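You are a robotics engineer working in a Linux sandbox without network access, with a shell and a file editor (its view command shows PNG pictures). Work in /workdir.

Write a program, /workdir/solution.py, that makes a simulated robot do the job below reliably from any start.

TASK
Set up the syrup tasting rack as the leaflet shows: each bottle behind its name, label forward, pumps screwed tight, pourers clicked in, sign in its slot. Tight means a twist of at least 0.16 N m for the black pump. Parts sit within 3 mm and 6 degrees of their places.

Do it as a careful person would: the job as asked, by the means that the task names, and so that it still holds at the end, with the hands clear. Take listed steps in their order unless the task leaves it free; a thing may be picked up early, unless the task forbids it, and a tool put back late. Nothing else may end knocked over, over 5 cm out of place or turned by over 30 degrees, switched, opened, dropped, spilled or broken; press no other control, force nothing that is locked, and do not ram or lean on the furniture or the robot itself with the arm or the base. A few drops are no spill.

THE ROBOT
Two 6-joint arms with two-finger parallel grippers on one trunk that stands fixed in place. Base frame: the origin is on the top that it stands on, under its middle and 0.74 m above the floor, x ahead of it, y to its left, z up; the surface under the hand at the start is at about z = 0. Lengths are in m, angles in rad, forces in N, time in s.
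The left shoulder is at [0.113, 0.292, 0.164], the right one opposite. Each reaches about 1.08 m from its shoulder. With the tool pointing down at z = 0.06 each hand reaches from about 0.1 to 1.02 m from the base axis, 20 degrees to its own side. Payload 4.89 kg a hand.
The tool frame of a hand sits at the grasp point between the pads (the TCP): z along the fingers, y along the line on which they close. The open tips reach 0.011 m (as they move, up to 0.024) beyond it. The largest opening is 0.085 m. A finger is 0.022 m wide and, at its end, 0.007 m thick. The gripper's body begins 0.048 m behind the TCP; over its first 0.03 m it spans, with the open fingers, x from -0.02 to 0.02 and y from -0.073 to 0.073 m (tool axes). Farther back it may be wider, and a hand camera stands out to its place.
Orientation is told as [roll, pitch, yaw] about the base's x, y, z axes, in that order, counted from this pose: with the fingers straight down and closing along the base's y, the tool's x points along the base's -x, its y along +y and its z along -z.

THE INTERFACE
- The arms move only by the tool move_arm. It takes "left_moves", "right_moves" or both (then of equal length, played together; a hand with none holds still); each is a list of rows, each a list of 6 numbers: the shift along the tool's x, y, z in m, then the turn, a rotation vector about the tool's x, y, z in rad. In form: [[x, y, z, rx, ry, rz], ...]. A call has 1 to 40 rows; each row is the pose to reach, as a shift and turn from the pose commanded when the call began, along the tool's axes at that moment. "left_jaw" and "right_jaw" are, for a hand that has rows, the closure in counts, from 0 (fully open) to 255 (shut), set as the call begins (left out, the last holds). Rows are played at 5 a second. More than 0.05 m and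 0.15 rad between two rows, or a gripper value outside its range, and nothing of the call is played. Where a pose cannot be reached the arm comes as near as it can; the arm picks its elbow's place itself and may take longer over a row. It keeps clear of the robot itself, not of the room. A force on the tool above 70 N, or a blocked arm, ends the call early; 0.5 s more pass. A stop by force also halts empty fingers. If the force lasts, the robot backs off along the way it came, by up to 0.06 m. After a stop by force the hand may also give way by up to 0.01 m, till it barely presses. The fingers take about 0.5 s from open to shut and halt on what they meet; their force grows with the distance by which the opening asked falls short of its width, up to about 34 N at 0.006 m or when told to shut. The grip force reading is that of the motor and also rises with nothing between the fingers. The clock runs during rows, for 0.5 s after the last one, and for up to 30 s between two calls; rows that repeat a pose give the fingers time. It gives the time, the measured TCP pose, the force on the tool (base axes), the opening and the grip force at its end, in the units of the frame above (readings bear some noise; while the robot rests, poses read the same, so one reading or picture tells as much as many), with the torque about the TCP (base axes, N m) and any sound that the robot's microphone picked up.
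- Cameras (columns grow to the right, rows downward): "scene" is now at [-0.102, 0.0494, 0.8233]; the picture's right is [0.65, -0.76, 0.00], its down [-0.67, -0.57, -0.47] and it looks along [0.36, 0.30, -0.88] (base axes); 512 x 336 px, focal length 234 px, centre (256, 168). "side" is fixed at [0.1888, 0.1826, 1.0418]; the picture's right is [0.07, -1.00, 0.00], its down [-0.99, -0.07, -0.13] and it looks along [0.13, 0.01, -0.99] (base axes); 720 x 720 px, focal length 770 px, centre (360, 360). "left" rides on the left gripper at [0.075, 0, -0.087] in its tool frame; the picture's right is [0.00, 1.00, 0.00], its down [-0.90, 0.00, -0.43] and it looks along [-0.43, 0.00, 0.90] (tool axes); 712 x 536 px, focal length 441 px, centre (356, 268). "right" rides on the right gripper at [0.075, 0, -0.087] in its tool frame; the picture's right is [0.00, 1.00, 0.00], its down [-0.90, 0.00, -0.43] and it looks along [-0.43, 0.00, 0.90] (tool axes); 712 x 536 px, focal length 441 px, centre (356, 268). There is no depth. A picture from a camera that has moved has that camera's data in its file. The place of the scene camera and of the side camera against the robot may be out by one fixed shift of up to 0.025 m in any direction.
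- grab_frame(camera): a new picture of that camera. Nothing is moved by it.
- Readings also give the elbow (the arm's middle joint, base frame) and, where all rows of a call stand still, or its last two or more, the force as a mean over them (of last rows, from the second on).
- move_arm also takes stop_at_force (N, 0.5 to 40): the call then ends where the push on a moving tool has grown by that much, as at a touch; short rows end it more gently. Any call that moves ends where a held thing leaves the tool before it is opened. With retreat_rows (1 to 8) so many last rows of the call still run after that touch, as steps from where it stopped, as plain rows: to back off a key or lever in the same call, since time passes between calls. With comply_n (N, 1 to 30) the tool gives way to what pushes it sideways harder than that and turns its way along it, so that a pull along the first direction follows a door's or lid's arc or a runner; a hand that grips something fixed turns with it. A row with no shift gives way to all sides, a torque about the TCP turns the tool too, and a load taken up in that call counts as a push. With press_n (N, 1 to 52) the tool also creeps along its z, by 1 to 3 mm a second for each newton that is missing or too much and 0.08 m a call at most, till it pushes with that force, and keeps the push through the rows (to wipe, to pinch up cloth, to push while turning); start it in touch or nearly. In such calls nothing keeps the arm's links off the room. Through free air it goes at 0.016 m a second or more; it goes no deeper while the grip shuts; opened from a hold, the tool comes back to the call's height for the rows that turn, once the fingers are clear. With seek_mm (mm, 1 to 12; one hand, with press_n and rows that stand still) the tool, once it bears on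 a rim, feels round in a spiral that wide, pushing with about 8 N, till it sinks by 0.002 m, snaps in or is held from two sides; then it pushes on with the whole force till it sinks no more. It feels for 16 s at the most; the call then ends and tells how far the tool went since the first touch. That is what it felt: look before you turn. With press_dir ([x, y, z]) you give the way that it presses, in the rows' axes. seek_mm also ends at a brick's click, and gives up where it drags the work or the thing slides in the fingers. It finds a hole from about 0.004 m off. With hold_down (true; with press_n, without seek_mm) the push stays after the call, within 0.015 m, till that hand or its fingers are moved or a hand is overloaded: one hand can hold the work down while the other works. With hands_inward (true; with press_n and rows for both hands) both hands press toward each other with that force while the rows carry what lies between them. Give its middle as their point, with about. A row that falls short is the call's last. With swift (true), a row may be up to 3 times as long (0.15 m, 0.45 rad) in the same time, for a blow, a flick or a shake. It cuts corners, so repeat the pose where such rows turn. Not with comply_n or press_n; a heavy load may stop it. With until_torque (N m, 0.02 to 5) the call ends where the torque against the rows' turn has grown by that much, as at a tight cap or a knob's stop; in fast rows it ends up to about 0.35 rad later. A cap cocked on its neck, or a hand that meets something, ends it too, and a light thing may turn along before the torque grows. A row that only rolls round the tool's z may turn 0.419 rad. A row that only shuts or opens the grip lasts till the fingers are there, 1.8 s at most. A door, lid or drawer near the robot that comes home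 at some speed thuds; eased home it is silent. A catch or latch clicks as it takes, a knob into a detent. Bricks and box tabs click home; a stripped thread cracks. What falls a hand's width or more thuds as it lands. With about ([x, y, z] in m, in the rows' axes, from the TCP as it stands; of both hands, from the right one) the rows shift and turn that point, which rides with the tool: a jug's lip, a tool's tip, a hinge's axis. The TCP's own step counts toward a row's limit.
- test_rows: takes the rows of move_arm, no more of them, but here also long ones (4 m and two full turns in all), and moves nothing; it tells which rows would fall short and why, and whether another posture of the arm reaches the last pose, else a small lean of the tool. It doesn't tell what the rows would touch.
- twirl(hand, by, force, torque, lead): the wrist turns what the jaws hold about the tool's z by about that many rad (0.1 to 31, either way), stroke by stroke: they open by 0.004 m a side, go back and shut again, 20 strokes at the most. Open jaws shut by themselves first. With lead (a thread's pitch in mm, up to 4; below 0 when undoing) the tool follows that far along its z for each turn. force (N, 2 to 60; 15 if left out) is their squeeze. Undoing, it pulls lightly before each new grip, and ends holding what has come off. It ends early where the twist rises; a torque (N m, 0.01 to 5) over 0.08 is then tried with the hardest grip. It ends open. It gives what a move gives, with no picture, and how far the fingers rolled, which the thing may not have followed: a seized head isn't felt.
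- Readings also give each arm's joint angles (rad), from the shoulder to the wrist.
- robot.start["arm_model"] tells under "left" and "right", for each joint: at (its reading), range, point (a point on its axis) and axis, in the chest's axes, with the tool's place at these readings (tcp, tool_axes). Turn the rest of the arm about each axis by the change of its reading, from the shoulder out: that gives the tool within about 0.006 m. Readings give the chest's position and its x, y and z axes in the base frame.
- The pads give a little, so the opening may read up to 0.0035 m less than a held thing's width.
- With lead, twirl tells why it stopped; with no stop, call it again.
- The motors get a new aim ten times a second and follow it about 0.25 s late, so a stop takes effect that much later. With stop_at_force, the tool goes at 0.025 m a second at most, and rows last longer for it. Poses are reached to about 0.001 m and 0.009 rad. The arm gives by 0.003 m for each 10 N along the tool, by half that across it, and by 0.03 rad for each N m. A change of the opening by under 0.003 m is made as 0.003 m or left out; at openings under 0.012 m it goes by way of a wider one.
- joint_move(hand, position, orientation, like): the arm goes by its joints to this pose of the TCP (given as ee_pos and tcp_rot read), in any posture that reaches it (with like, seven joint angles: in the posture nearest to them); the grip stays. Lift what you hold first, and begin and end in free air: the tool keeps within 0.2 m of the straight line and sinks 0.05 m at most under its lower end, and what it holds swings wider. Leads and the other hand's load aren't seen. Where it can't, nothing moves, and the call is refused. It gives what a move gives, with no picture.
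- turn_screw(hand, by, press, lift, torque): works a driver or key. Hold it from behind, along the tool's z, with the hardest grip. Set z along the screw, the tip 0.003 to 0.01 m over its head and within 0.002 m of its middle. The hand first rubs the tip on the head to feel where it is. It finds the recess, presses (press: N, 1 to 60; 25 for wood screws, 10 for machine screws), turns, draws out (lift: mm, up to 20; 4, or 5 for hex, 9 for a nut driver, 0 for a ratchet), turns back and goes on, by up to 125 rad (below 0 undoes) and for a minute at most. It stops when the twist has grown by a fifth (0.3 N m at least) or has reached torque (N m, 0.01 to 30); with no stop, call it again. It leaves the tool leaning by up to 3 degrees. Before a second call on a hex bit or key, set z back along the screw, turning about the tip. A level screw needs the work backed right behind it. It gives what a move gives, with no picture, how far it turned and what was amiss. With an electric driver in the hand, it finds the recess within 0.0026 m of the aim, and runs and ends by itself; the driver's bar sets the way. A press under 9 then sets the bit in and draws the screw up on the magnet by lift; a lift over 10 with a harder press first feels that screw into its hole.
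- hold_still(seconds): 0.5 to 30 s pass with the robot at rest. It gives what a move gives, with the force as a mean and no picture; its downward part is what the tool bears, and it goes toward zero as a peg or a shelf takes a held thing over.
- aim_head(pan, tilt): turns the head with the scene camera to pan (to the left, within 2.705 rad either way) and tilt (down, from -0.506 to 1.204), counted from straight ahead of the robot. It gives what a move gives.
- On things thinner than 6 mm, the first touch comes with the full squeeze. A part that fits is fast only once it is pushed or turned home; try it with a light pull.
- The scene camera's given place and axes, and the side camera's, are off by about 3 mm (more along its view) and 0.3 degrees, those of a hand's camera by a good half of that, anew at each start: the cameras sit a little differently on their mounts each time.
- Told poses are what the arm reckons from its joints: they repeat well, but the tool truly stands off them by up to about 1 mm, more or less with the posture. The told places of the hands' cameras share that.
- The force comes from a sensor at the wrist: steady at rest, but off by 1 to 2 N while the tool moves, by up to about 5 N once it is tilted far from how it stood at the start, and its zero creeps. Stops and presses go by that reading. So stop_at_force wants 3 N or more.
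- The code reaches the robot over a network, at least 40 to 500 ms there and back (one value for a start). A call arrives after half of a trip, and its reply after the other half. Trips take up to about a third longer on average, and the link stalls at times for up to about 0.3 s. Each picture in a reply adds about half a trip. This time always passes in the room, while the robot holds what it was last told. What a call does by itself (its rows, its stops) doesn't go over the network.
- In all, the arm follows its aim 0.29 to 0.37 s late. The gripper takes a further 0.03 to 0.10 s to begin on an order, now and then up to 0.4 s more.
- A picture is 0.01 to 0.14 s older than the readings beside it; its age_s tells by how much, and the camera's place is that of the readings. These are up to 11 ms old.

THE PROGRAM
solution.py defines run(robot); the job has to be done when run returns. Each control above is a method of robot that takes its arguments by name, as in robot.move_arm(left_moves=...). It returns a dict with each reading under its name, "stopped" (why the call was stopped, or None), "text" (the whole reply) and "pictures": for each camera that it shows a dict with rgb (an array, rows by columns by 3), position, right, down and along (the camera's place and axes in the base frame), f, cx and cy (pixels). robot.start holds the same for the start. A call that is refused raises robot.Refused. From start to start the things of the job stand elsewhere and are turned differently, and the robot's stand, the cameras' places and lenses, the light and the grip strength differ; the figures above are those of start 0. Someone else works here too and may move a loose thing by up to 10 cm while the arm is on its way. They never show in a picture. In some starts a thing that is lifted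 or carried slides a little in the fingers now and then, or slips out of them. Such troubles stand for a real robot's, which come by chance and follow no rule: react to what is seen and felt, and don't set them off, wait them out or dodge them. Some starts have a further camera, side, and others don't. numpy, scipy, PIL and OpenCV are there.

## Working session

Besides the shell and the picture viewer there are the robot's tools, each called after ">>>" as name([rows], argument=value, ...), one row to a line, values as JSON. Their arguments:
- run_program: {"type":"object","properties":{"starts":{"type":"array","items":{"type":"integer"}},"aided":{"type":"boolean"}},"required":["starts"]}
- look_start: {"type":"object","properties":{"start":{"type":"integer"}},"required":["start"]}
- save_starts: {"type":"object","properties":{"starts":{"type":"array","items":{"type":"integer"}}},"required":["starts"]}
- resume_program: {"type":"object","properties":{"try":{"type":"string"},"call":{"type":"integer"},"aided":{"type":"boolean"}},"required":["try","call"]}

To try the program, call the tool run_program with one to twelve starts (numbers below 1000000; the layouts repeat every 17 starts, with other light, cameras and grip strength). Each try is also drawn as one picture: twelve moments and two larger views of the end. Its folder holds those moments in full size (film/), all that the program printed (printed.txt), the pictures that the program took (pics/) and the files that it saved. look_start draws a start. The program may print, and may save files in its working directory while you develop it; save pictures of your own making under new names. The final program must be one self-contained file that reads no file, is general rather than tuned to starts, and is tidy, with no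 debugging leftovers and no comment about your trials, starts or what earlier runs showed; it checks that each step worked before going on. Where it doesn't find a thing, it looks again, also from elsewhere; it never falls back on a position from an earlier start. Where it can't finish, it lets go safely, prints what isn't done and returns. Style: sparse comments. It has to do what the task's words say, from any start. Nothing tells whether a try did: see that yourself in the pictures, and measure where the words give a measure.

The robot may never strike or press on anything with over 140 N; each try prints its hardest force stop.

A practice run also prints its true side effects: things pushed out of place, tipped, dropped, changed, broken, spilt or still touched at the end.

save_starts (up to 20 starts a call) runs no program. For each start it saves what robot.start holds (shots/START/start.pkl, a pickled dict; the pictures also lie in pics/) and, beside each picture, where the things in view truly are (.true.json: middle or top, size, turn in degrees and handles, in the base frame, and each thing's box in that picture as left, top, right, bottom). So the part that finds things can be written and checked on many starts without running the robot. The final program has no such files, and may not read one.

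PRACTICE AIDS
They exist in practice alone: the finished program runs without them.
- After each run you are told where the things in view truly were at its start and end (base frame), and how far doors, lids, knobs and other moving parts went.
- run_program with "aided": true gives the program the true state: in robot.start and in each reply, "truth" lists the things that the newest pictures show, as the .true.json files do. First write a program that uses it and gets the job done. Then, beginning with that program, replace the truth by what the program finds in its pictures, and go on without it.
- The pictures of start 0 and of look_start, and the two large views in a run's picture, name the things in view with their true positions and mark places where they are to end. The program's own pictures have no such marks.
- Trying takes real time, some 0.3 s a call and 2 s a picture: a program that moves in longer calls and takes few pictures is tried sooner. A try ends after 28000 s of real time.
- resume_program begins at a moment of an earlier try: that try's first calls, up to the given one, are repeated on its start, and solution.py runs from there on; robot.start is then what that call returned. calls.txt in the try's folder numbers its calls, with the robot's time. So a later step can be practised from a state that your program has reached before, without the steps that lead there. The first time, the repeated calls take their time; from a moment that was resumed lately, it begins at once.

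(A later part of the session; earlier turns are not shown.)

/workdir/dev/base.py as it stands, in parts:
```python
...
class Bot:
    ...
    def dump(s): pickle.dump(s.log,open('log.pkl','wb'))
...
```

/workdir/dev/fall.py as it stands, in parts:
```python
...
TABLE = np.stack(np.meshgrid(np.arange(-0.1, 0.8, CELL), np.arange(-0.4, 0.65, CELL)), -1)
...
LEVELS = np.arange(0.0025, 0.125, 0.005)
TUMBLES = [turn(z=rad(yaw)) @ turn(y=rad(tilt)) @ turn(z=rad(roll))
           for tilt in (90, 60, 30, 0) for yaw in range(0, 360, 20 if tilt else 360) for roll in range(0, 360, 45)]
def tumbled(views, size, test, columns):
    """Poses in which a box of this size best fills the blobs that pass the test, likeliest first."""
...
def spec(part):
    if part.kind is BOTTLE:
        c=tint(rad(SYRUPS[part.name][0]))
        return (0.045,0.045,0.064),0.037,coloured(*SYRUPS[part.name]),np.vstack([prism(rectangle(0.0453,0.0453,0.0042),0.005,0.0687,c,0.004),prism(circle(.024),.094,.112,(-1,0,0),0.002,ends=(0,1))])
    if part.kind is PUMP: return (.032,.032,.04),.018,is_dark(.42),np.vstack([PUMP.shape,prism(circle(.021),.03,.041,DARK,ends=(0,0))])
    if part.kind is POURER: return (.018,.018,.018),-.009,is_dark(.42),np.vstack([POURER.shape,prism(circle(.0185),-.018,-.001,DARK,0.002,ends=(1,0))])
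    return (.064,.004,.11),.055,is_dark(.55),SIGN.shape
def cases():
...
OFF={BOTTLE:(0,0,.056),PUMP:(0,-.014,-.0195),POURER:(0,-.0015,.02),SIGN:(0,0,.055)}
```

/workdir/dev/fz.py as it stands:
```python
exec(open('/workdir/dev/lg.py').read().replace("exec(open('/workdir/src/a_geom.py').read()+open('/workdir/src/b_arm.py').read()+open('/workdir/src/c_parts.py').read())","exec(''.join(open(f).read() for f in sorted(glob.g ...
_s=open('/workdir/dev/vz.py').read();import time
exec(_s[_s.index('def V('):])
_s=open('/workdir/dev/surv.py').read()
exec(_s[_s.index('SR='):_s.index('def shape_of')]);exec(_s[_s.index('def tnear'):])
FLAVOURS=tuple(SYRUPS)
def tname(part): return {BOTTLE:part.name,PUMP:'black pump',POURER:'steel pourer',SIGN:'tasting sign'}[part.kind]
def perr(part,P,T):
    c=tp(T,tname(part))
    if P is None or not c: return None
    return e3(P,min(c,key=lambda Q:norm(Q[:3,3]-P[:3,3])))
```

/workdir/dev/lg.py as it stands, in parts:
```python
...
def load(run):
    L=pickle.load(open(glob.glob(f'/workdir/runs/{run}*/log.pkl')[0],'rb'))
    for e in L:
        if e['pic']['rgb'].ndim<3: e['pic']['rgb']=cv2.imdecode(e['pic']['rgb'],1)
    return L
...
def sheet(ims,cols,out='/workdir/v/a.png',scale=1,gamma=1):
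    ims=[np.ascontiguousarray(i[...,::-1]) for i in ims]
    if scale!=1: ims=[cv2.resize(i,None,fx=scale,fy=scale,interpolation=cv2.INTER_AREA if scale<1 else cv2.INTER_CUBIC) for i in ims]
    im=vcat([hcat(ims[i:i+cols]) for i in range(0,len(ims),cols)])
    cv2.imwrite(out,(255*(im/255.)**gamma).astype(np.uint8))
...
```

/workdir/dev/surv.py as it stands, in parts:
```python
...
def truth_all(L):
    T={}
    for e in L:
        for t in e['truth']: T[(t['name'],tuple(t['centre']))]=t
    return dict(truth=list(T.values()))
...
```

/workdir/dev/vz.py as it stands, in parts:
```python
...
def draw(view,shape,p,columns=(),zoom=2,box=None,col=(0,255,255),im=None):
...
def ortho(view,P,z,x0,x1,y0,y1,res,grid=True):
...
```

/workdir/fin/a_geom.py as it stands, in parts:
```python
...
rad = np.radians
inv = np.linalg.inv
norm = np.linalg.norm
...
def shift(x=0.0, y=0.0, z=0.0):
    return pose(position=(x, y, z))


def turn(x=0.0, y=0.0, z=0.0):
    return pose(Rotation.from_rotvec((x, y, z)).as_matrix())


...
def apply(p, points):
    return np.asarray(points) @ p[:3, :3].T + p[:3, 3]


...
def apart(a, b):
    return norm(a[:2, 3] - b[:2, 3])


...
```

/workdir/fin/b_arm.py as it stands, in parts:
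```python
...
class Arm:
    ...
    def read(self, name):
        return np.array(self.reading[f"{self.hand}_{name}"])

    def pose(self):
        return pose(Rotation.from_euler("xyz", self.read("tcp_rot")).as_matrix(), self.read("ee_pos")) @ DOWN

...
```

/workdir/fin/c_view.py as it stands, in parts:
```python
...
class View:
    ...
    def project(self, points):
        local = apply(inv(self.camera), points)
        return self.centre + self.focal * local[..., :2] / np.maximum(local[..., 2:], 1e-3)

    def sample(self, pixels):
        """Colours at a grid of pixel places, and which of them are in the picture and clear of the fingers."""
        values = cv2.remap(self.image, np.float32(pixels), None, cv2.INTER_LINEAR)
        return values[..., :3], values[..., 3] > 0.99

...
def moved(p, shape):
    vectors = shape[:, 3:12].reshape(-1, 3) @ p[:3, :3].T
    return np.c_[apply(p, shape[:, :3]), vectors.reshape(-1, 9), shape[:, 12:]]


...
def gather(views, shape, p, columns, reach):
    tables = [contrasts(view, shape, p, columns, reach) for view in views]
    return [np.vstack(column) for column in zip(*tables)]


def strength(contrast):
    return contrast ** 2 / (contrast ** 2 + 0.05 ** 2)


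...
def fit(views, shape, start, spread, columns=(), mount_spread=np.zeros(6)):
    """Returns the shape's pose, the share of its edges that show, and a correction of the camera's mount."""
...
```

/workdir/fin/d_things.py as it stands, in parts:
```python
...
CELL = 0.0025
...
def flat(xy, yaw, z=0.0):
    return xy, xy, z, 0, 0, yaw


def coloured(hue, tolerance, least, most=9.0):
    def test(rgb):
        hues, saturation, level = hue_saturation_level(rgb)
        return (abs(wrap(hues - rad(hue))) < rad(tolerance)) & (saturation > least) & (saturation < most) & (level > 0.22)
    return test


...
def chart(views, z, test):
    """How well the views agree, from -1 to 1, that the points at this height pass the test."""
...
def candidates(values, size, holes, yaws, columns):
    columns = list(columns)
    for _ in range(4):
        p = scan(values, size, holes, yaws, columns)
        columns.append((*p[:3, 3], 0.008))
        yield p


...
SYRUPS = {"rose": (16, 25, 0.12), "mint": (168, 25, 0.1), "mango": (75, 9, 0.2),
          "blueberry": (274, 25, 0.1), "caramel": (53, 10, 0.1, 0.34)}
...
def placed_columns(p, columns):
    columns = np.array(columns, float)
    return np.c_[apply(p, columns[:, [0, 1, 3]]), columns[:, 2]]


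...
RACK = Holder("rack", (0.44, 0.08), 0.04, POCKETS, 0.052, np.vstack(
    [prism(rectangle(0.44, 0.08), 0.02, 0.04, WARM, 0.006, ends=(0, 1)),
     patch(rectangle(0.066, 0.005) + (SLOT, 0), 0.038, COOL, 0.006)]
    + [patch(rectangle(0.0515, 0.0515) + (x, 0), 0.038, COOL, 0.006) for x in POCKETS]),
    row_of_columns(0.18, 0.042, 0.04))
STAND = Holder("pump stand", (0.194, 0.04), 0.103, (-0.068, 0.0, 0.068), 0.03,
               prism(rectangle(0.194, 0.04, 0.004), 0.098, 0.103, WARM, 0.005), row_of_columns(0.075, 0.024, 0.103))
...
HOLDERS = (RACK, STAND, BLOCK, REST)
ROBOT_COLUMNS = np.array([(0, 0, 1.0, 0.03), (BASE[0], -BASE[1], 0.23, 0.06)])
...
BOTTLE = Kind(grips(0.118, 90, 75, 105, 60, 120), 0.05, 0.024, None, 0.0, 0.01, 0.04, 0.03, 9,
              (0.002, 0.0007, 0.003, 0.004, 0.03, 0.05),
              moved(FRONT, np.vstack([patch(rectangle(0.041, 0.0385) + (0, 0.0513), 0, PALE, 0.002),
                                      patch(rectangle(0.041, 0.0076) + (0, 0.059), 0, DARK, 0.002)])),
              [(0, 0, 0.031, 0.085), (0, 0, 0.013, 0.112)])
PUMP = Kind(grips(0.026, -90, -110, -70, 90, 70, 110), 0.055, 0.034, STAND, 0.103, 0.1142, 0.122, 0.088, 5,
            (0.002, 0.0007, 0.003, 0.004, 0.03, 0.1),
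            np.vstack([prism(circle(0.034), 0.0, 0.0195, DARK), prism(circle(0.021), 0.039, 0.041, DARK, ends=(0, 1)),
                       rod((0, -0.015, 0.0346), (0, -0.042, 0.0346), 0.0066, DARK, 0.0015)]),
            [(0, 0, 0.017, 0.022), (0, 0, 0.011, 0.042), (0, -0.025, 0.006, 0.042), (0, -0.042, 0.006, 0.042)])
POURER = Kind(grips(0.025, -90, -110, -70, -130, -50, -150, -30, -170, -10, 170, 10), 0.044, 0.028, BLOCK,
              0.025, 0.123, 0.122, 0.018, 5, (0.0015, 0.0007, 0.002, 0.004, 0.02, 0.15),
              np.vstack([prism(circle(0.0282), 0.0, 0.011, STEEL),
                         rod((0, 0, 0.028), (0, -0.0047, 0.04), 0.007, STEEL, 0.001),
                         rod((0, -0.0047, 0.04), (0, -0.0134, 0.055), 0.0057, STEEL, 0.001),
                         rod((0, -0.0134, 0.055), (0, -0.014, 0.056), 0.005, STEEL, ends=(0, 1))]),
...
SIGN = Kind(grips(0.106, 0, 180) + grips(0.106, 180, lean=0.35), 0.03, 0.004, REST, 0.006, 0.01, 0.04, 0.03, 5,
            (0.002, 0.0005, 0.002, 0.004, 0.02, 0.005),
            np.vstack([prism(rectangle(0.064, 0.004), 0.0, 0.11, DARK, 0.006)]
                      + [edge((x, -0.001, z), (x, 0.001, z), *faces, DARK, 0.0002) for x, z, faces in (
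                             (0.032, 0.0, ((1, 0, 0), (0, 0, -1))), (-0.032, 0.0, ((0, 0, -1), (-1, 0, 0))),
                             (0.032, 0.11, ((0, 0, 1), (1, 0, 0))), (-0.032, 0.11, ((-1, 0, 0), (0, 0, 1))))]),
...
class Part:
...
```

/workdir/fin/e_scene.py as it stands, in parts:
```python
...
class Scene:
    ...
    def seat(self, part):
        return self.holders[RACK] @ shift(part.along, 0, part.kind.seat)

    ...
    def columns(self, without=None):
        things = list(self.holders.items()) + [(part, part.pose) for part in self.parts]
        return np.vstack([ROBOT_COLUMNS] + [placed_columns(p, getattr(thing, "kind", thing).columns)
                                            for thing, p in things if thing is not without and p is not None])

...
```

```bash
cd /workdir && cat > /tmp/a.py <<'E'
exec(open('dev/fall.py').read())
TR={};ims=[]
for r,views,sc,odd,L in cases():
    for part,t in odd:
        if t['tilt']>120: continue
        size,zc,test,shape=spec(part)
        if part.kind is BOTTLE: shape=np.vstack([shape,BOTTLE.shape])
        o=np.array(OFF[part.kind]);sh=moved(shift(*-o),shape);cols=sc.columns(part);res=[]
        vs=[v for v in views if v.sample(v.project(np.array([[t['centre']]])))[1].all()]
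        if len(vs)<2: continue
        for yaw in range(0,360,15):
            for roll in range(0,360,90 if part.kind in(SIGN,) else 45):
                p=shift(*t['centre'])@turn(z=rad(yaw))@turn(y=rad(t['tilt']))@turn(z=rad(roll))
                c=gather(vs,sh,p,cols,6)[0];res.append((strength(c.max(1)).sum()/(len(c)+10),p))
        res.sort(key=lambda x:-x[0])
        f=[fit(vs,sh,p,(.0007,)*3+(.12,)*3,cols)[:2] for _,p in res[:12]]
        q,share=max(f,key=lambda x:x[1]-.01*abs(np.degrees(np.arccos(x[0][2,2]))-t['tilt']));q=q@shift(*-o)
        TR[(r,tuple(t['centre']))]=q
        print(r,part.name,t['tilt'],'share %.2f tilt %.0f'%(share,np.degrees(np.arccos(q[2,2]))),len(vs),flush=True)
        v=min(vs,key=lambda v:norm(v.project(np.array(t['centre']))-(356,200)))
        ims.append(draw(v,sh,q@shift(*o),cols,zoom=2,box=(52,52,0)))
pickle.dump(TR,open('cache/fallen.pkl','wb'));sheet(ims,8)
E
time python /tmp/a.py
```

```text
025_start121 sign 76 share 0.83 tilt 76 6
025_start121 caramel pump 34 share 0.81 tilt 33 3
025_start121 mint pourer 40 share 0.48 tilt 39 6
025_start122 rose 34 share 0.67 tilt 32 6
025_start122 sign 94 share 0.74 tilt 94 5
025_start122 caramel pump 90 share 0.87 tilt 90 6
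025_start122 mint pourer 89 share 0.72 tilt 90 6
025_start123 blueberry pourer 58 share 0.79 tilt 55 5
025_start124 rose 90 share 0.70 tilt 89 6
025_start124 mint 90 share 0.65 tilt 90 6
025_start124 caramel pump 90 share 0.89 tilt 90 6
025_start124 blueberry pourer 41 share 0.40 tilt 41 6
025_start125 blueberry pourer 90 share 0.49 tilt 90 5
025_start126 mint 90 share 0.76 tilt 91 6
025_start126 sign 90 share 0.72 tilt 90 4
025_start126 mango pump 90 share 0.79 tilt 89 4
025_start126 blueberry pourer 90 share 0.74 tilt 85 6
025_start127 rose 0 share 0.72 tilt 1 4
025_start127 sign 94 share 0.77 tilt 94 4
025_start127 caramel pump 90 share 0.73 tilt 90 3
025_start128 mint 77 share 0.74 tilt 78 6
025_start128 sign 77 share 0.75 tilt 77 6
025_start128 mint pourer 90 share 0.84 tilt 88 6
025_start128 blueberry pourer 90 share 0.60 tilt 87 6
023_start114 blueberry 90 share 0.70 tilt 89 3
023_start115 blueberry 90 share 0.71 tilt 91 3
real	1m1.905s
user	1m35.691s
sys	0m1.287s
```

View /workdir/v/a.png

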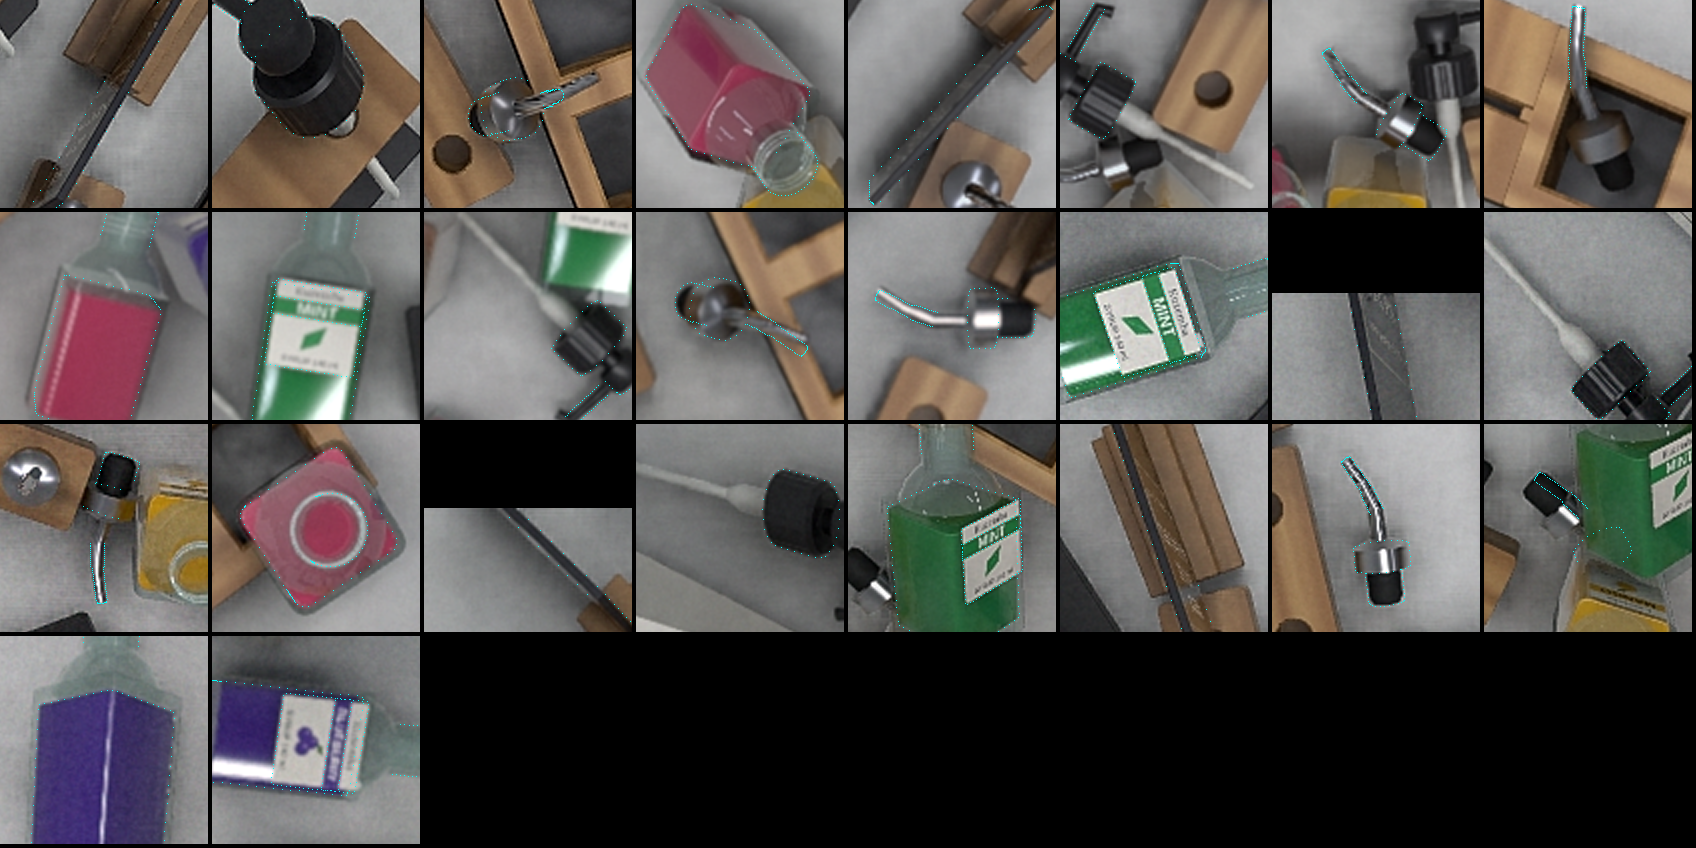

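```bash
cd /workdir && cat > /tmp/a.py <<'E'
exec(open('dev/fall.py').read())
cv2.setNumThreads(1)
TR=pickle.load(open('cache/fallen.pkl','rb'))
FLIPS=[turn(z=k*np.pi/2)@turn(y=j*np.pi) for k in range(4) for j in range(2)]
for n,(r,views,sc,odd,L) in enumerate(cases()):
    if n%2!=int(sys.argv[1]): continue
    for part,t in odd:
        if (r,tuple(t['centre'])) not in TR: continue
        size,zc,test,shape=spec(part);t0=time.time()
        if part.kind is BOTTLE: shape=np.vstack([shape,BOTTLE.shape])
        shape=moved(shift(z=-zc),shape);cols=sc.columns(part)
        others=[placed_columns(p.pose,p.kind.columns) for p in sc.parts if p.pose is not None]
        bars=np.vstack([ROBOT_COLUMNS]+([] if part.kind is BOTTLE else [placed_columns(sc.holders[h],h.columns)+(0,0,0,.012*(h is STAND)) for h in (RACK,STAND)]+others))
        res=[];T=TR[(r,tuple(t['centre']))]@shift(z=zc);s=''
        for k,(peak,found) in enumerate(tumbled(views,size,test,bars)):
            sp=(max(size)/10,)*3+(.25,)*3
            pop=[fit(views,shape,p,sp,cols)[:2] for _,p in found[:40]]
            for rnd in range(2):
                pop.sort(key=lambda x:-x[1]);pop=pop[:3]
                pop+=[fit(views,shape,p@f,sp,cols)[:2] for p,_ in pop for f in FLIPS]
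            p,share=max(pop,key=lambda x:x[1])
            s+=' | peak %.0f: %.2f err %.0f ax %.0f'%(norm((peak-T[:3,3]))*1000,share,norm((p-T)[:3,3])*1000,np.degrees(np.arccos(p[:3,2]@T[:3,2])))
            if share>.62: break
        print(r[-3:],part.name.split()[-1],t['tilt'],s,'%.0fs'%(time.time()-t0),flush=True)
E
export OMP_NUM_THREADS=1 OPENBLAS_NUM_THREADS=1; (python /tmp/a.py 0 > /tmp/o0 & python /tmp/a.py 1 > /tmp/o1; wait); cat /tmp/o0 /tmp/o1 | sort -k2,2
```

```text
114 blueberry 90  | peak 8: 0.72 err 0 ax 0 17s
115 blueberry 90  | peak 21: 0.68 err 0 ax 0 17s
124 mint 90  | peak 17: 0.65 err 0 ax 0 18s
126 mint 90  | peak 19: 0.77 err 0 ax 0 17s
128 mint 77  | peak 14: 0.74 err 0 ax 0 17s
121 pourer 40  | peak 270: 0.37 err 263 ax 110 | peak 326: 0.43 err 325 ax 18 | peak 310: 0.51 err 307 ax 127 40s
122 pourer 89  | peak 305: 0.38 err 299 ax 125 | peak 307: 0.27 err 299 ax 67 | peak 305: 0.30 err 305 ax 107 36s
123 pourer 58  | peak 170: 0.40 err 167 ax 88 | peak 165: 0.30 err 158 ax 87 | peak 239: 0.36 err 226 ax 71 38s
124 pourer 41  | peak 290: 0.38 err 297 ax 142 | peak 186: 0.48 err 177 ax 81 | peak 203: 0.34 err 207 ax 60 37s
125 pourer 90  | peak 366: 0.40 err 362 ax 111 | peak 358: 0.25 err 349 ax 86 | peak 169: 0.27 err 164 ax 126 37s
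126 pourer 90  | peak 228: 0.41 err 222 ax 84 | peak 232: 0.37 err 228 ax 122 | peak 323: 0.37 err 309 ax 153 34s
128 pourer 90  | peak 272: 0.39 err 268 ax 39 | peak 273: 0.35 err 259 ax 76 | peak 266: 0.29 err 259 ax 125 35s
128 pourer 90  | peak 296: 0.39 err 291 ax 63 | peak 301: 0.35 err 286 ax 78 | peak 300: 0.29 err 296 ax 135 34s
121 pump 34  | peak 467: 0.48 err 480 ax 126 | peak 437: 0.35 err 427 ax 52 | peak 271: 0.35 err 273 ax 160 29s
122 pump 90  | peak 346: 0.34 err 337 ax 101 | peak 327: 0.50 err 323 ax 162 | peak 15: 0.87 err 0 ax 0 30s
124 pump 90  | peak 350: 0.35 err 342 ax 31 | peak 348: 0.40 err 337 ax 96 | peak 324: 0.43 err 327 ax 39 29s
126 pump 90  | peak 443: 0.36 err 432 ax 158 | peak 512: 0.39 err 503 ax 46 | peak 441: 0.51 err 447 ax 145 25s
127 pump 90  | peak 576: 0.35 err 564 ax 74 | peak 409: 0.40 err 421 ax 144 | peak 11: 0.76 err 0 ax 1 27s
122 rose 34  | peak 4: 0.67 err 0 ax 0 19s
124 rose 90  | peak 8: 0.70 err 0 ax 0 20s
127 rose 0  | peak 11: 0.38 err 14 ax 85 | peak 84: 0.39 err 78 ax 82 | peak 532: 0.53 err 499 ax 65 40s
121 sign 76  | peak 147: 0.53 err 169 ax 77 | peak 360: 0.61 err 369 ax 120 | peak 237: 0.59 err 255 ax 59 24s
122 sign 94  | peak 133: 0.55 err 154 ax 58 | peak 53: 0.78 err 1 ax 180 18s
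126 sign 90  | peak 317: 0.68 err 276 ax 9 8s
127 sign 94  | peak 325: 0.49 err 358 ax 73 | peak 367: 0.63 err 384 ax 24 18s
128 sign 77  | peak 131: 0.65 err 116 ax 121 9s
```

```bash
cd /workdir && cat > /tmp/a.py <<'E'
exec(open('dev/fall.py').read())
TR=pickle.load(open('cache/fallen.pkl','rb'))
def chart2(views, z, test):
    points = np.dstack([TABLE, np.full(TABLE.shape[:2], z)]);votes = count = 0
    for view in views:
        rgb, free = view.sample(view.project(points))
        votes, count = votes + free * (2.0 * test(rgb) - 1), count + free
    return np.float32(votes),np.float32(count)
for n,(r,views,sc,odd,L) in enumerate(cases()):
    C={}
    for part,t in odd:
        if (r,tuple(t['centre'])) not in TR or part.kind is BOTTLE: continue
        size,zc,test,shape=spec(part);T=TR[(r,tuple(t['centre']))]@shift(z=zc)
        key=part.kind is SIGN
        if key not in C: C[key]=np.array([chart2(views,z,test) for z in LEVELS[:15]]).transpose(1,3,2,0)
        v,c=C[key];votes=(v+c)/2/(c+1.5)
        step,corner=np.array([CELL,CELL,.005]),np.r_[TABLE[0,0],LEVELS[0]]
        others=[placed_columns(p.pose,p.kind.columns) for p in sc.parts if p.pose is not None and p.kind is not BOTTLE]
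        bars=np.vstack([ROBOT_COLUMNS+(0,0,0,.03)]+[placed_columns(sc.holders[h],h.columns)+(0,0,0,.012*(h is STAND)) for h in (RACK,STAND)]+others)
        s=max(min(size)/3,.002)
        peaks=ndimage.gaussian_filter(votes,s/step)-ndimage.gaussian_filter(votes,(3*s+.005)/step*(1,1,0.3))
        for col in bars: peaks[(norm(TABLE-col[:2],axis=2)<col[3]+.008).T]=-9
        o=''
        for k in range(6):
            peak=corner+step*np.unravel_index(np.argmax(peaks),peaks.shape);d=norm((peak-T[:3,3])[:2])
            o+=' %s%.2f%s'%('*' if d<max(size)/2+.003 else '',peaks.max(),(peak*100).round().astype(int) if k<3 else '')
            peaks[(norm(TABLE-peak[:2],axis=2)<max(max(size)/2,.025)).T]=-9
        print(r[-3:],part.name.split()[-1],t['tilt'],o,flush=True)
E
python /tmp/a.py | sort -k2,2
```

```text
121 pourer 40  0.44[ 38 -14   3] 0.36[60  4  6] 0.34[ 37 -16   0] 0.33 0.31 0.28
122 pourer 89  0.41[35 12  0] 0.38[55  4  6] 0.35[22  3  1] 0.34 0.34 *0.31
123 pourer 58  0.36[57  8  6] 0.28[11  8  3] 0.25[54  5  6] 0.24 0.24 0.20
124 pourer 41  0.43[35 14  2] 0.41[37 13  2] 0.35[50  1  6] 0.30 0.28 0.27
125 pourer 90  *0.43[20  4  2] 0.37[56  2  6] 0.31[46 -7  6] 0.26 0.26 0.24
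126 pourer 90  *0.40[27 22  2] 0.40[52 18  2] 0.34[14 -3  3] 0.34 0.33 0.27
128 pourer 90  *0.49[26 16  1] 0.44[29 19  1] 0.36[54  1  6] 0.26 0.24 0.23
128 pourer 90  0.49[26 16  1] 0.44[29 19  1] 0.36[54  1  6] 0.26 0.24 0.23
121 pump 34  0.46[ 37 -14   0] 0.35[ 37 -12   4] 0.29[6 3 6] 0.22 0.22 0.22
122 pump 90  *0.37[34 12  0] 0.26[22  3  1] 0.26[34 15  3] 0.25 0.22 0.17
124 pump 90  *0.45[36 14  0] 0.29[6 2 7] 0.24[38 12  0] 0.22 0.20 0.19
126 pump 90  *0.40[52 18  0] *0.30[49 17  3] 0.26[13 -4  3] 0.26 0.22 0.20
127 pump 90  *0.45[44 -9  2] *0.32[ 45 -11   0] 0.31[43 -6  5] 0.27 0.23 0.21
121 sign 76  0.46[ 33 -15   0] 0.45[50 -5  6] 0.45[57  1  5] *0.43 0.43 *0.41
122 sign 94  0.55[32  9  0] 0.52[45 -4  7] 0.50[52  1  5] 0.47 *0.42 0.41
126 sign 90  0.51[26 22  2] 0.49[53  5  7] 0.48[46 -2  6] 0.48 0.46 0.41
127 sign 94  0.55[52  9  7] 0.53[47  2  6] 0.49[61 17  7] 0.43 0.40 0.40
128 sign 77  0.47[62 13  6] 0.46[51 -2  6] 0.46[28 18  2] 0.46 *0.45 0.44
```

```bash
cd /workdir && cat > dev/fall2.py <<'E'
exec(open('dev/fall.py').read())
CUBE=[pose(m) for m in Rotation.create_group("O").as_matrix()]
LEVELS = np.arange(0.0025, 0.11, 0.005)
def blobs(views, size, test, columns, near):
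    votes = np.stack([chart(views, z, test).T for z in LEVELS], -1)
    step, corner, size = np.array([CELL, CELL, 0.005]), np.r_[TABLE[0, 0], LEVELS[0]], np.array(size)
    rng = np.random.default_rng(0)
    points = rng.uniform(-0.5, 0.5, (2000, 3)) * (size + 0.02)
    body, shell = rng.uniform(-0.5, 0.5, (60, 3)) * size, points[(abs(points) > size / 2 + 0.002).any(1)][:90]
    blur = max(size.min() / 3, 0.002)
    peaks = (ndimage.gaussian_filter(votes, blur / step) - ndimage.gaussian_filter(votes, (3 * blur + 0.005) / CELL * np.array([1, 1, 0.15]))
             - norm(TABLE - near[:2, 3], axis=2).T[..., None])
    columns = list(columns)
    for _ in range(4):
        for column in columns:
            peaks[(norm(TABLE - column[:2], axis=2) < column[3] + 0.008).T] = -9
        peak = corner + step * np.unravel_index(np.argmax(peaks), peaks.shape)
        places = peak + rng.uniform(-0.4, 0.4, (600, 3)) * size.max()
        found = []
        for p in TUMBLES:
            cells = ((places[:, None] + apply(p, np.r_[body, shell]) - corner) / step).round().astype(int)
            values = votes[tuple(np.moveaxis(np.clip(cells, 0, np.array(votes.shape) - 1), 2, 0))]
            score = values[:, :60].mean(1) - values[:, 60:].mean(1)
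            found.append((score.max(), shift(*places[np.argmax(score)]) @ p))
        found.sort(key=lambda item: -item[0])
        yield peak,found
        columns.append((*peak, size.max() / 3))
E
cat > /tmp/a.py <<'E'
exec(open('dev/fall2.py').read())
cv2.setNumThreads(1)
TR=pickle.load(open('cache/fallen.pkl','rb'))
for n,(r,views,sc,odd,L) in enumerate(cases()):
    if n%2!=int(sys.argv[1]): continue
    for part,t in odd:
        if (r,tuple(t['centre'])) not in TR: continue
        size,zc,test,shape=spec(part);t0=time.time()
        if part.kind is BOTTLE: shape=np.vstack([shape,BOTTLE.shape])
        shape=moved(shift(z=-zc),shape);cols=sc.columns(part)
        others=[placed_columns(p.pose,p.kind.columns) for p in sc.parts if p.pose is not None and p.kind is not BOTTLE]
        others+=[np.array([[*apply(TR[(r,tuple(u['centre']))],(0,0,spec(o)[1])),.02]]) for o,u in odd if u is not t and (r,tuple(u['centre'])) in TR and o.kind is not BOTTLE]
        bars=np.vstack([ROBOT_COLUMNS+(0,0,0,.03)]+([] if part.kind is BOTTLE else [placed_columns(sc.holders[h],h.columns)+(0,0,0,.012*(h is STAND)) for h in (RACK,STAND)]+others))
        res=[];T=TR[(r,tuple(t['centre']))]@shift(z=zc);s=''
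        near=sc.holders[part.kind.holder] if part.kind.holder else shift(.42,.25)
        for k,(peak,found) in enumerate(blobs(views,size,test,bars,near)):
            sp=(max(size)/10,)*3+(.25,)*3
            pop=[fit(views,shape,p,sp,cols)[:2] for _,p in found[:40]]
            for rnd in range(2):
                pop.sort(key=lambda x:-x[1]);pop=pop[:2-rnd]
                pop+=[fit(views,shape,p@f,sp,cols)[:2] for p,_ in pop for f in CUBE]
            p,share=max(pop,key=lambda x:x[1])
            s+=' | peak %.0f: %.2f err %.0f ax %.0f'%(norm((peak-T[:3,3]))*1000,share,norm((p-T)[:3,3])*1000,np.degrees(np.arccos(p[:3,2]@T[:3,2])))
            if share>.64: break
        print(r[-3:],part.name.split()[-1],t['tilt'],s,'%.0fs'%(time.time()-t0),flush=True)
E
export OMP_NUM_THREADS=1 OPENBLAS_NUM_THREADS=1; (python /tmp/a.py 0 > /tmp/o0 & python /tmp/a.py 1 > /tmp/o1; wait); cat /tmp/o0 /tmp/o1 | sort -k2,2
```

```text
114 blueberry 90  | peak 5: 0.72 err 0 ax 0 24s
115 blueberry 90  | peak 18: 0.67 err 0 ax 0 21s
124 mint 90  | peak 16: 0.65 err 0 ax 0 25s
126 mint 90  | peak 21: 0.77 err 0 ax 0 23s
128 mint 77  | peak 11: 0.74 err 0 ax 0 23s
121 pourer 40  | peak 312: 0.49 err 307 ax 108 | peak 21: 0.50 err 24 ax 32 | peak 324: 0.56 err 318 ax 89 | peak 338: 0.42 err 335 ax 47 63s
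122 pourer 89  | peak 117: 0.48 err 119 ax 66 | peak 174: 0.49 err 172 ax 101 | peak 5: 0.72 err 0 ax 0 45s
123 pourer 58  | peak 148: 0.46 err 139 ax 143 | peak 494: 0.64 err 499 ax 103 34s
124 pourer 41  | peak 327: 0.67 err 325 ax 23 19s
125 pourer 90  | peak 6: 0.63 err 4 ax 127 | peak 354: 0.60 err 354 ax 120 | peak 16: 0.63 err 5 ax 128 | peak 283: 0.59 err 287 ax 65 63s
126 pourer 90  | peak 12: 0.75 err 1 ax 1 14s
128 pourer 90  | peak 2: 0.83 err 0 ax 1 18s
128 pourer 90  | peak 57: 0.60 err 56 ax 162 | peak 271: 0.60 err 272 ax 46 | peak 48: 0.60 err 55 ax 162 | peak 183: 0.51 err 184 ax 73 62s
121 pump 34  | peak 193: 0.84 err 180 ax 123 14s
122 pump 90  | peak 14: 0.87 err 0 ax 0 15s
124 pump 90  | peak 15: 0.89 err 0 ax 1 16s
126 pump 90  | peak 13: 0.78 err 0 ax 1 14s
127 pump 90  | peak 6: 0.76 err 1 ax 5 15s
122 rose 34  | peak 4: 0.67 err 0 ax 0 21s
124 rose 90  | peak 8: 0.70 err 0 ax 0 27s
127 rose 0  | peak 6: 0.72 err 0 ax 0 25s
121 sign 76  | peak 49: 0.83 err 0 ax 180 11s
122 sign 94  | peak 102: 0.85 err 152 ax 10 11s
126 sign 90  | peak 364: 0.60 err 379 ax 166 | peak 49: 0.75 err 2 ax 178 21s
127 sign 94  | peak 367: 0.64 err 421 ax 158 13s
128 sign 77  | peak 56: 0.75 err 0 ax 180 12s
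```

```bash
cd /workdir; cat > /tmp/a.py <<'E'
exec(open('dev/fall2.py').read())
TR=pickle.load(open('cache/fallen.pkl','rb'));ims=[]
def faces(views,P,n=3):
    c=[]
    for v in views:
        w=apply(inv(P),v.camera[:3,3])-(0,0,.055);c.append((abs(w[1])/norm(w)**3*v.sample(v.project(apply(P,[[(0,0,.02),(0,0,.09)]])))[1].all(),v,np.sign(w[1])))
    c.sort(key=lambda x:-x[0])
    return [ortho(v,P@shift(y=.002*s)@turn(x=np.pi/2),0,-.04,.04,-.005,.115,.0005,grid=False) for _,v,s in c[:n]]
for r in ('023_start116','023_start119'):
    L=load(r)[:6];ims+=faces([V(e) for e in L],tp(truth_all(L),'tasting sign')[0])
for r,views,sc,odd,L in cases():
    for part,t in odd:
        if part.kind is SIGN: ims+=faces(views,TR[(r,tuple(t['centre']))],2)
sheet(ims,8)
E
python /tmp/a.py
```

```text
(no output)
```

View /workdir/v/a.png

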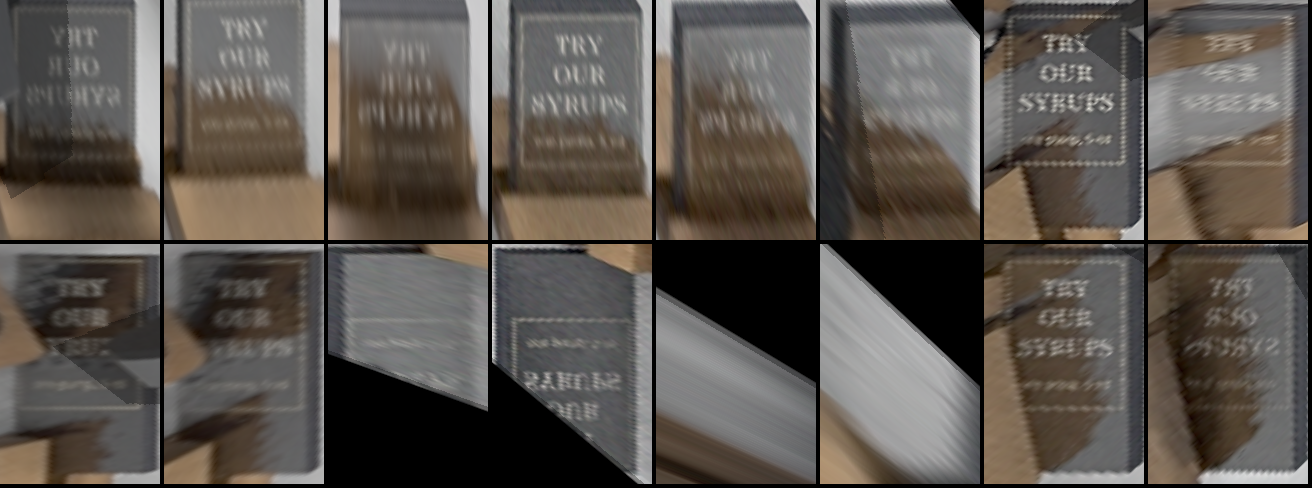

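```bash
cd /workdir && cat > /tmp/a.py <<'E'
exec(open('dev/fall2.py').read())
cv2.setNumThreads(1)
R={}
def shares(views,part,place,cols,z):
    return max(fit(views,part.shape,place@turn(z=rad(y)),flat(.0015,.15,z),cols)[1] for y in ((0,180,90,270,45,135,225,315) if part.kind is not SIGN else (0,)))
def scene_of(e):
    sc=Scene();sc.holders={h:e['holders'][h.name] for h in HOLDERS if h.name in e['holders']}
    for p in sc.parts: p.pose=e['poses'][p.name]
    return sc
if sys.argv[1]=='0':
  for r in ('023_start116','023_start117','023_start118','023_start120','022_start111'):
    for e in load(r):
        if e['tag']!='inspect': continue
        sc=scene_of(e);v=V(e,e['mount']);part=[p for p in sc.parts if p.name==e['part']][0]
        if part.kind is BOTTLE:
            cap=[p for p in sc.parts[5:] if p.along==part.along][0]
            R.setdefault('close false '+tname(cap),[]).append(shares([v],cap,sc.seat(cap),sc.columns(cap),.004))
            R.setdefault('close true bottle',[]).append(max(fit([v],s,sc.seat(part),flat(.003,.05),sc.columns(part))[1] for s in (part.syrup,part.shape)))
        else: R.setdefault('close true '+tname(part),[]).append(shares([v],part,sc.seat(part),sc.columns(part),.004))
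  for r in ('023_start113','023_start119','023_start114','023_start115'):
    L=load(r);i=0;n=0
    while i<len(L)-6:
        if not all(e['tag']=='survey' for e in L[i:i+6]) or i==0: i+=1;continue
        G=L[i:i+6];i+=6;n+=1
        if n%3!=1: continue
        T=truth_all(G);sc=scene_of(G[0]);views=[V(e,e['mount']) for e in G]
        for p in sc.parts:
            S=sc.seat(p);c=[Q for Q in tp(T,tname(p)) if apart(Q,S)<.005]
            if not c and p.kind is not BOTTLE: p.pose=None
        for p in sc.parts:
            S=sc.seat(p);c=[Q for Q in tp(T,tname(p)) if apart(Q,S)<.005]
            if p.kind is BOTTLE: s=fit(views,p.syrup,S,flat(.002,.02),sc.columns(p))[1]
            else: s=shares(sorted(views,key=lambda v:apart(v.camera,S))[:4],p,S,sc.columns(p),.004)
            R.setdefault('ring %s %s'%(bool(c),'bottle' if p.kind is BOTTLE else tname(p)),[]).append(s)
else:
  for r,views,sc,odd,L in cases():
    O=[o for o,_ in odd]
    for p in sc.parts[:5]:
        cols=sc.columns(p);values=chart(views,.069,coloured(*SYRUPS[p.name]))
        s=max(fit(views,p.syrup,st,flat(.006,.25),cols)[1] for st in candidates(values,(.045,.045),(),rad(np.arange(0,90,10)),cols))
        R.setdefault('table bottle %s'%(p not in O),[]).append(s)
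    for kind in (PUMP,POURER,SIGN):
        p=[q for q in sc.parts if q.kind is kind][0]
        if kind.holder not in sc.holders: continue
        for x in kind.holder.places:
            S=sc.holders[kind.holder]@shift(x,0,kind.rest);c=[q for q in sc.parts if q.kind is kind and q.pose is not None and apart(q.pose,S)<.008]
            q=c[0] if c else Part('x',kind,0)
            R.setdefault('holder %s %s'%(tname(p),bool(c)),[]).append(shares(sorted(views,key=lambda v:apart(v.camera,S))[:4],q,S,sc.columns(q),0))
for k,v in sorted(R.items()): v=np.sort(v)*100;print(k,len(v),v[:5].round().astype(int),'..',v[-5:].round().astype(int))
E
export OMP_NUM_THREADS=1 OPENBLAS_NUM_THREADS=1; (python /tmp/a.py 0 > /tmp/o0 2>&1 & python /tmp/a.py 1 > /tmp/o1 2>&1; wait); cat /tmp/o0 /tmp/o1
```

```text
close false black pump 15 [17 17 17 17 18] .. [21 22 23 27 31]
close false steel pourer 10 [15 15 16 19 19] .. [20 21 22 25 27]
close true black pump 30 [76 77 78 78 78] .. [80 81 81 81 81]
close true bottle 25 [58 59 60 61 64] .. [78 79 80 81 83]
close true steel pourer 10 [61 66 74 74 76] .. [77 77 77 77 79]
close true tasting sign 5 [63 78 78 79 80] .. [63 78 78 79 80]
ring False black pump 14 [21 24 26 29 29] .. [31 32 33 33 33]
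ring False bottle 5 [ 8 10 20 22 25] .. [ 8 10 20 22 25]
ring False steel pourer 16 [26 30 31 31 31] .. [35 35 36 36 40]
ring False tasting sign 9 [23 24 28 28 28] .. [28 29 29 30 32]
ring True black pump 13 [79 79 80 81 81] .. [84 84 84 86 87]
ring True bottle 40 [22 22 33 35 36] .. [83 83 84 84 84]
ring True steel pourer 2 [61 61] .. [61 61]
holder black pump False 12 [10 13 13 17 17] .. [18 18 21 22 26]
holder black pump True 18 [66 68 69 69 73] .. [80 81 82 83 85]
holder steel pourer False 8 [26 30 33 34 35] .. [34 35 36 43 44]
holder steel pourer True 12 [54 57 59 61 65] .. [70 70 71 78 79]
holder tasting sign False 6 [20 20 26 27 29] .. [20 26 27 29 35]
holder tasting sign True 4 [71 77 77 92] .. [71 77 77 92]
table bottle False 8 [27 27 28 29 30] .. [29 30 30 33 44]
table bottle True 42 [ 2  2  2 12 17] .. [85 85 86 88 89]
```

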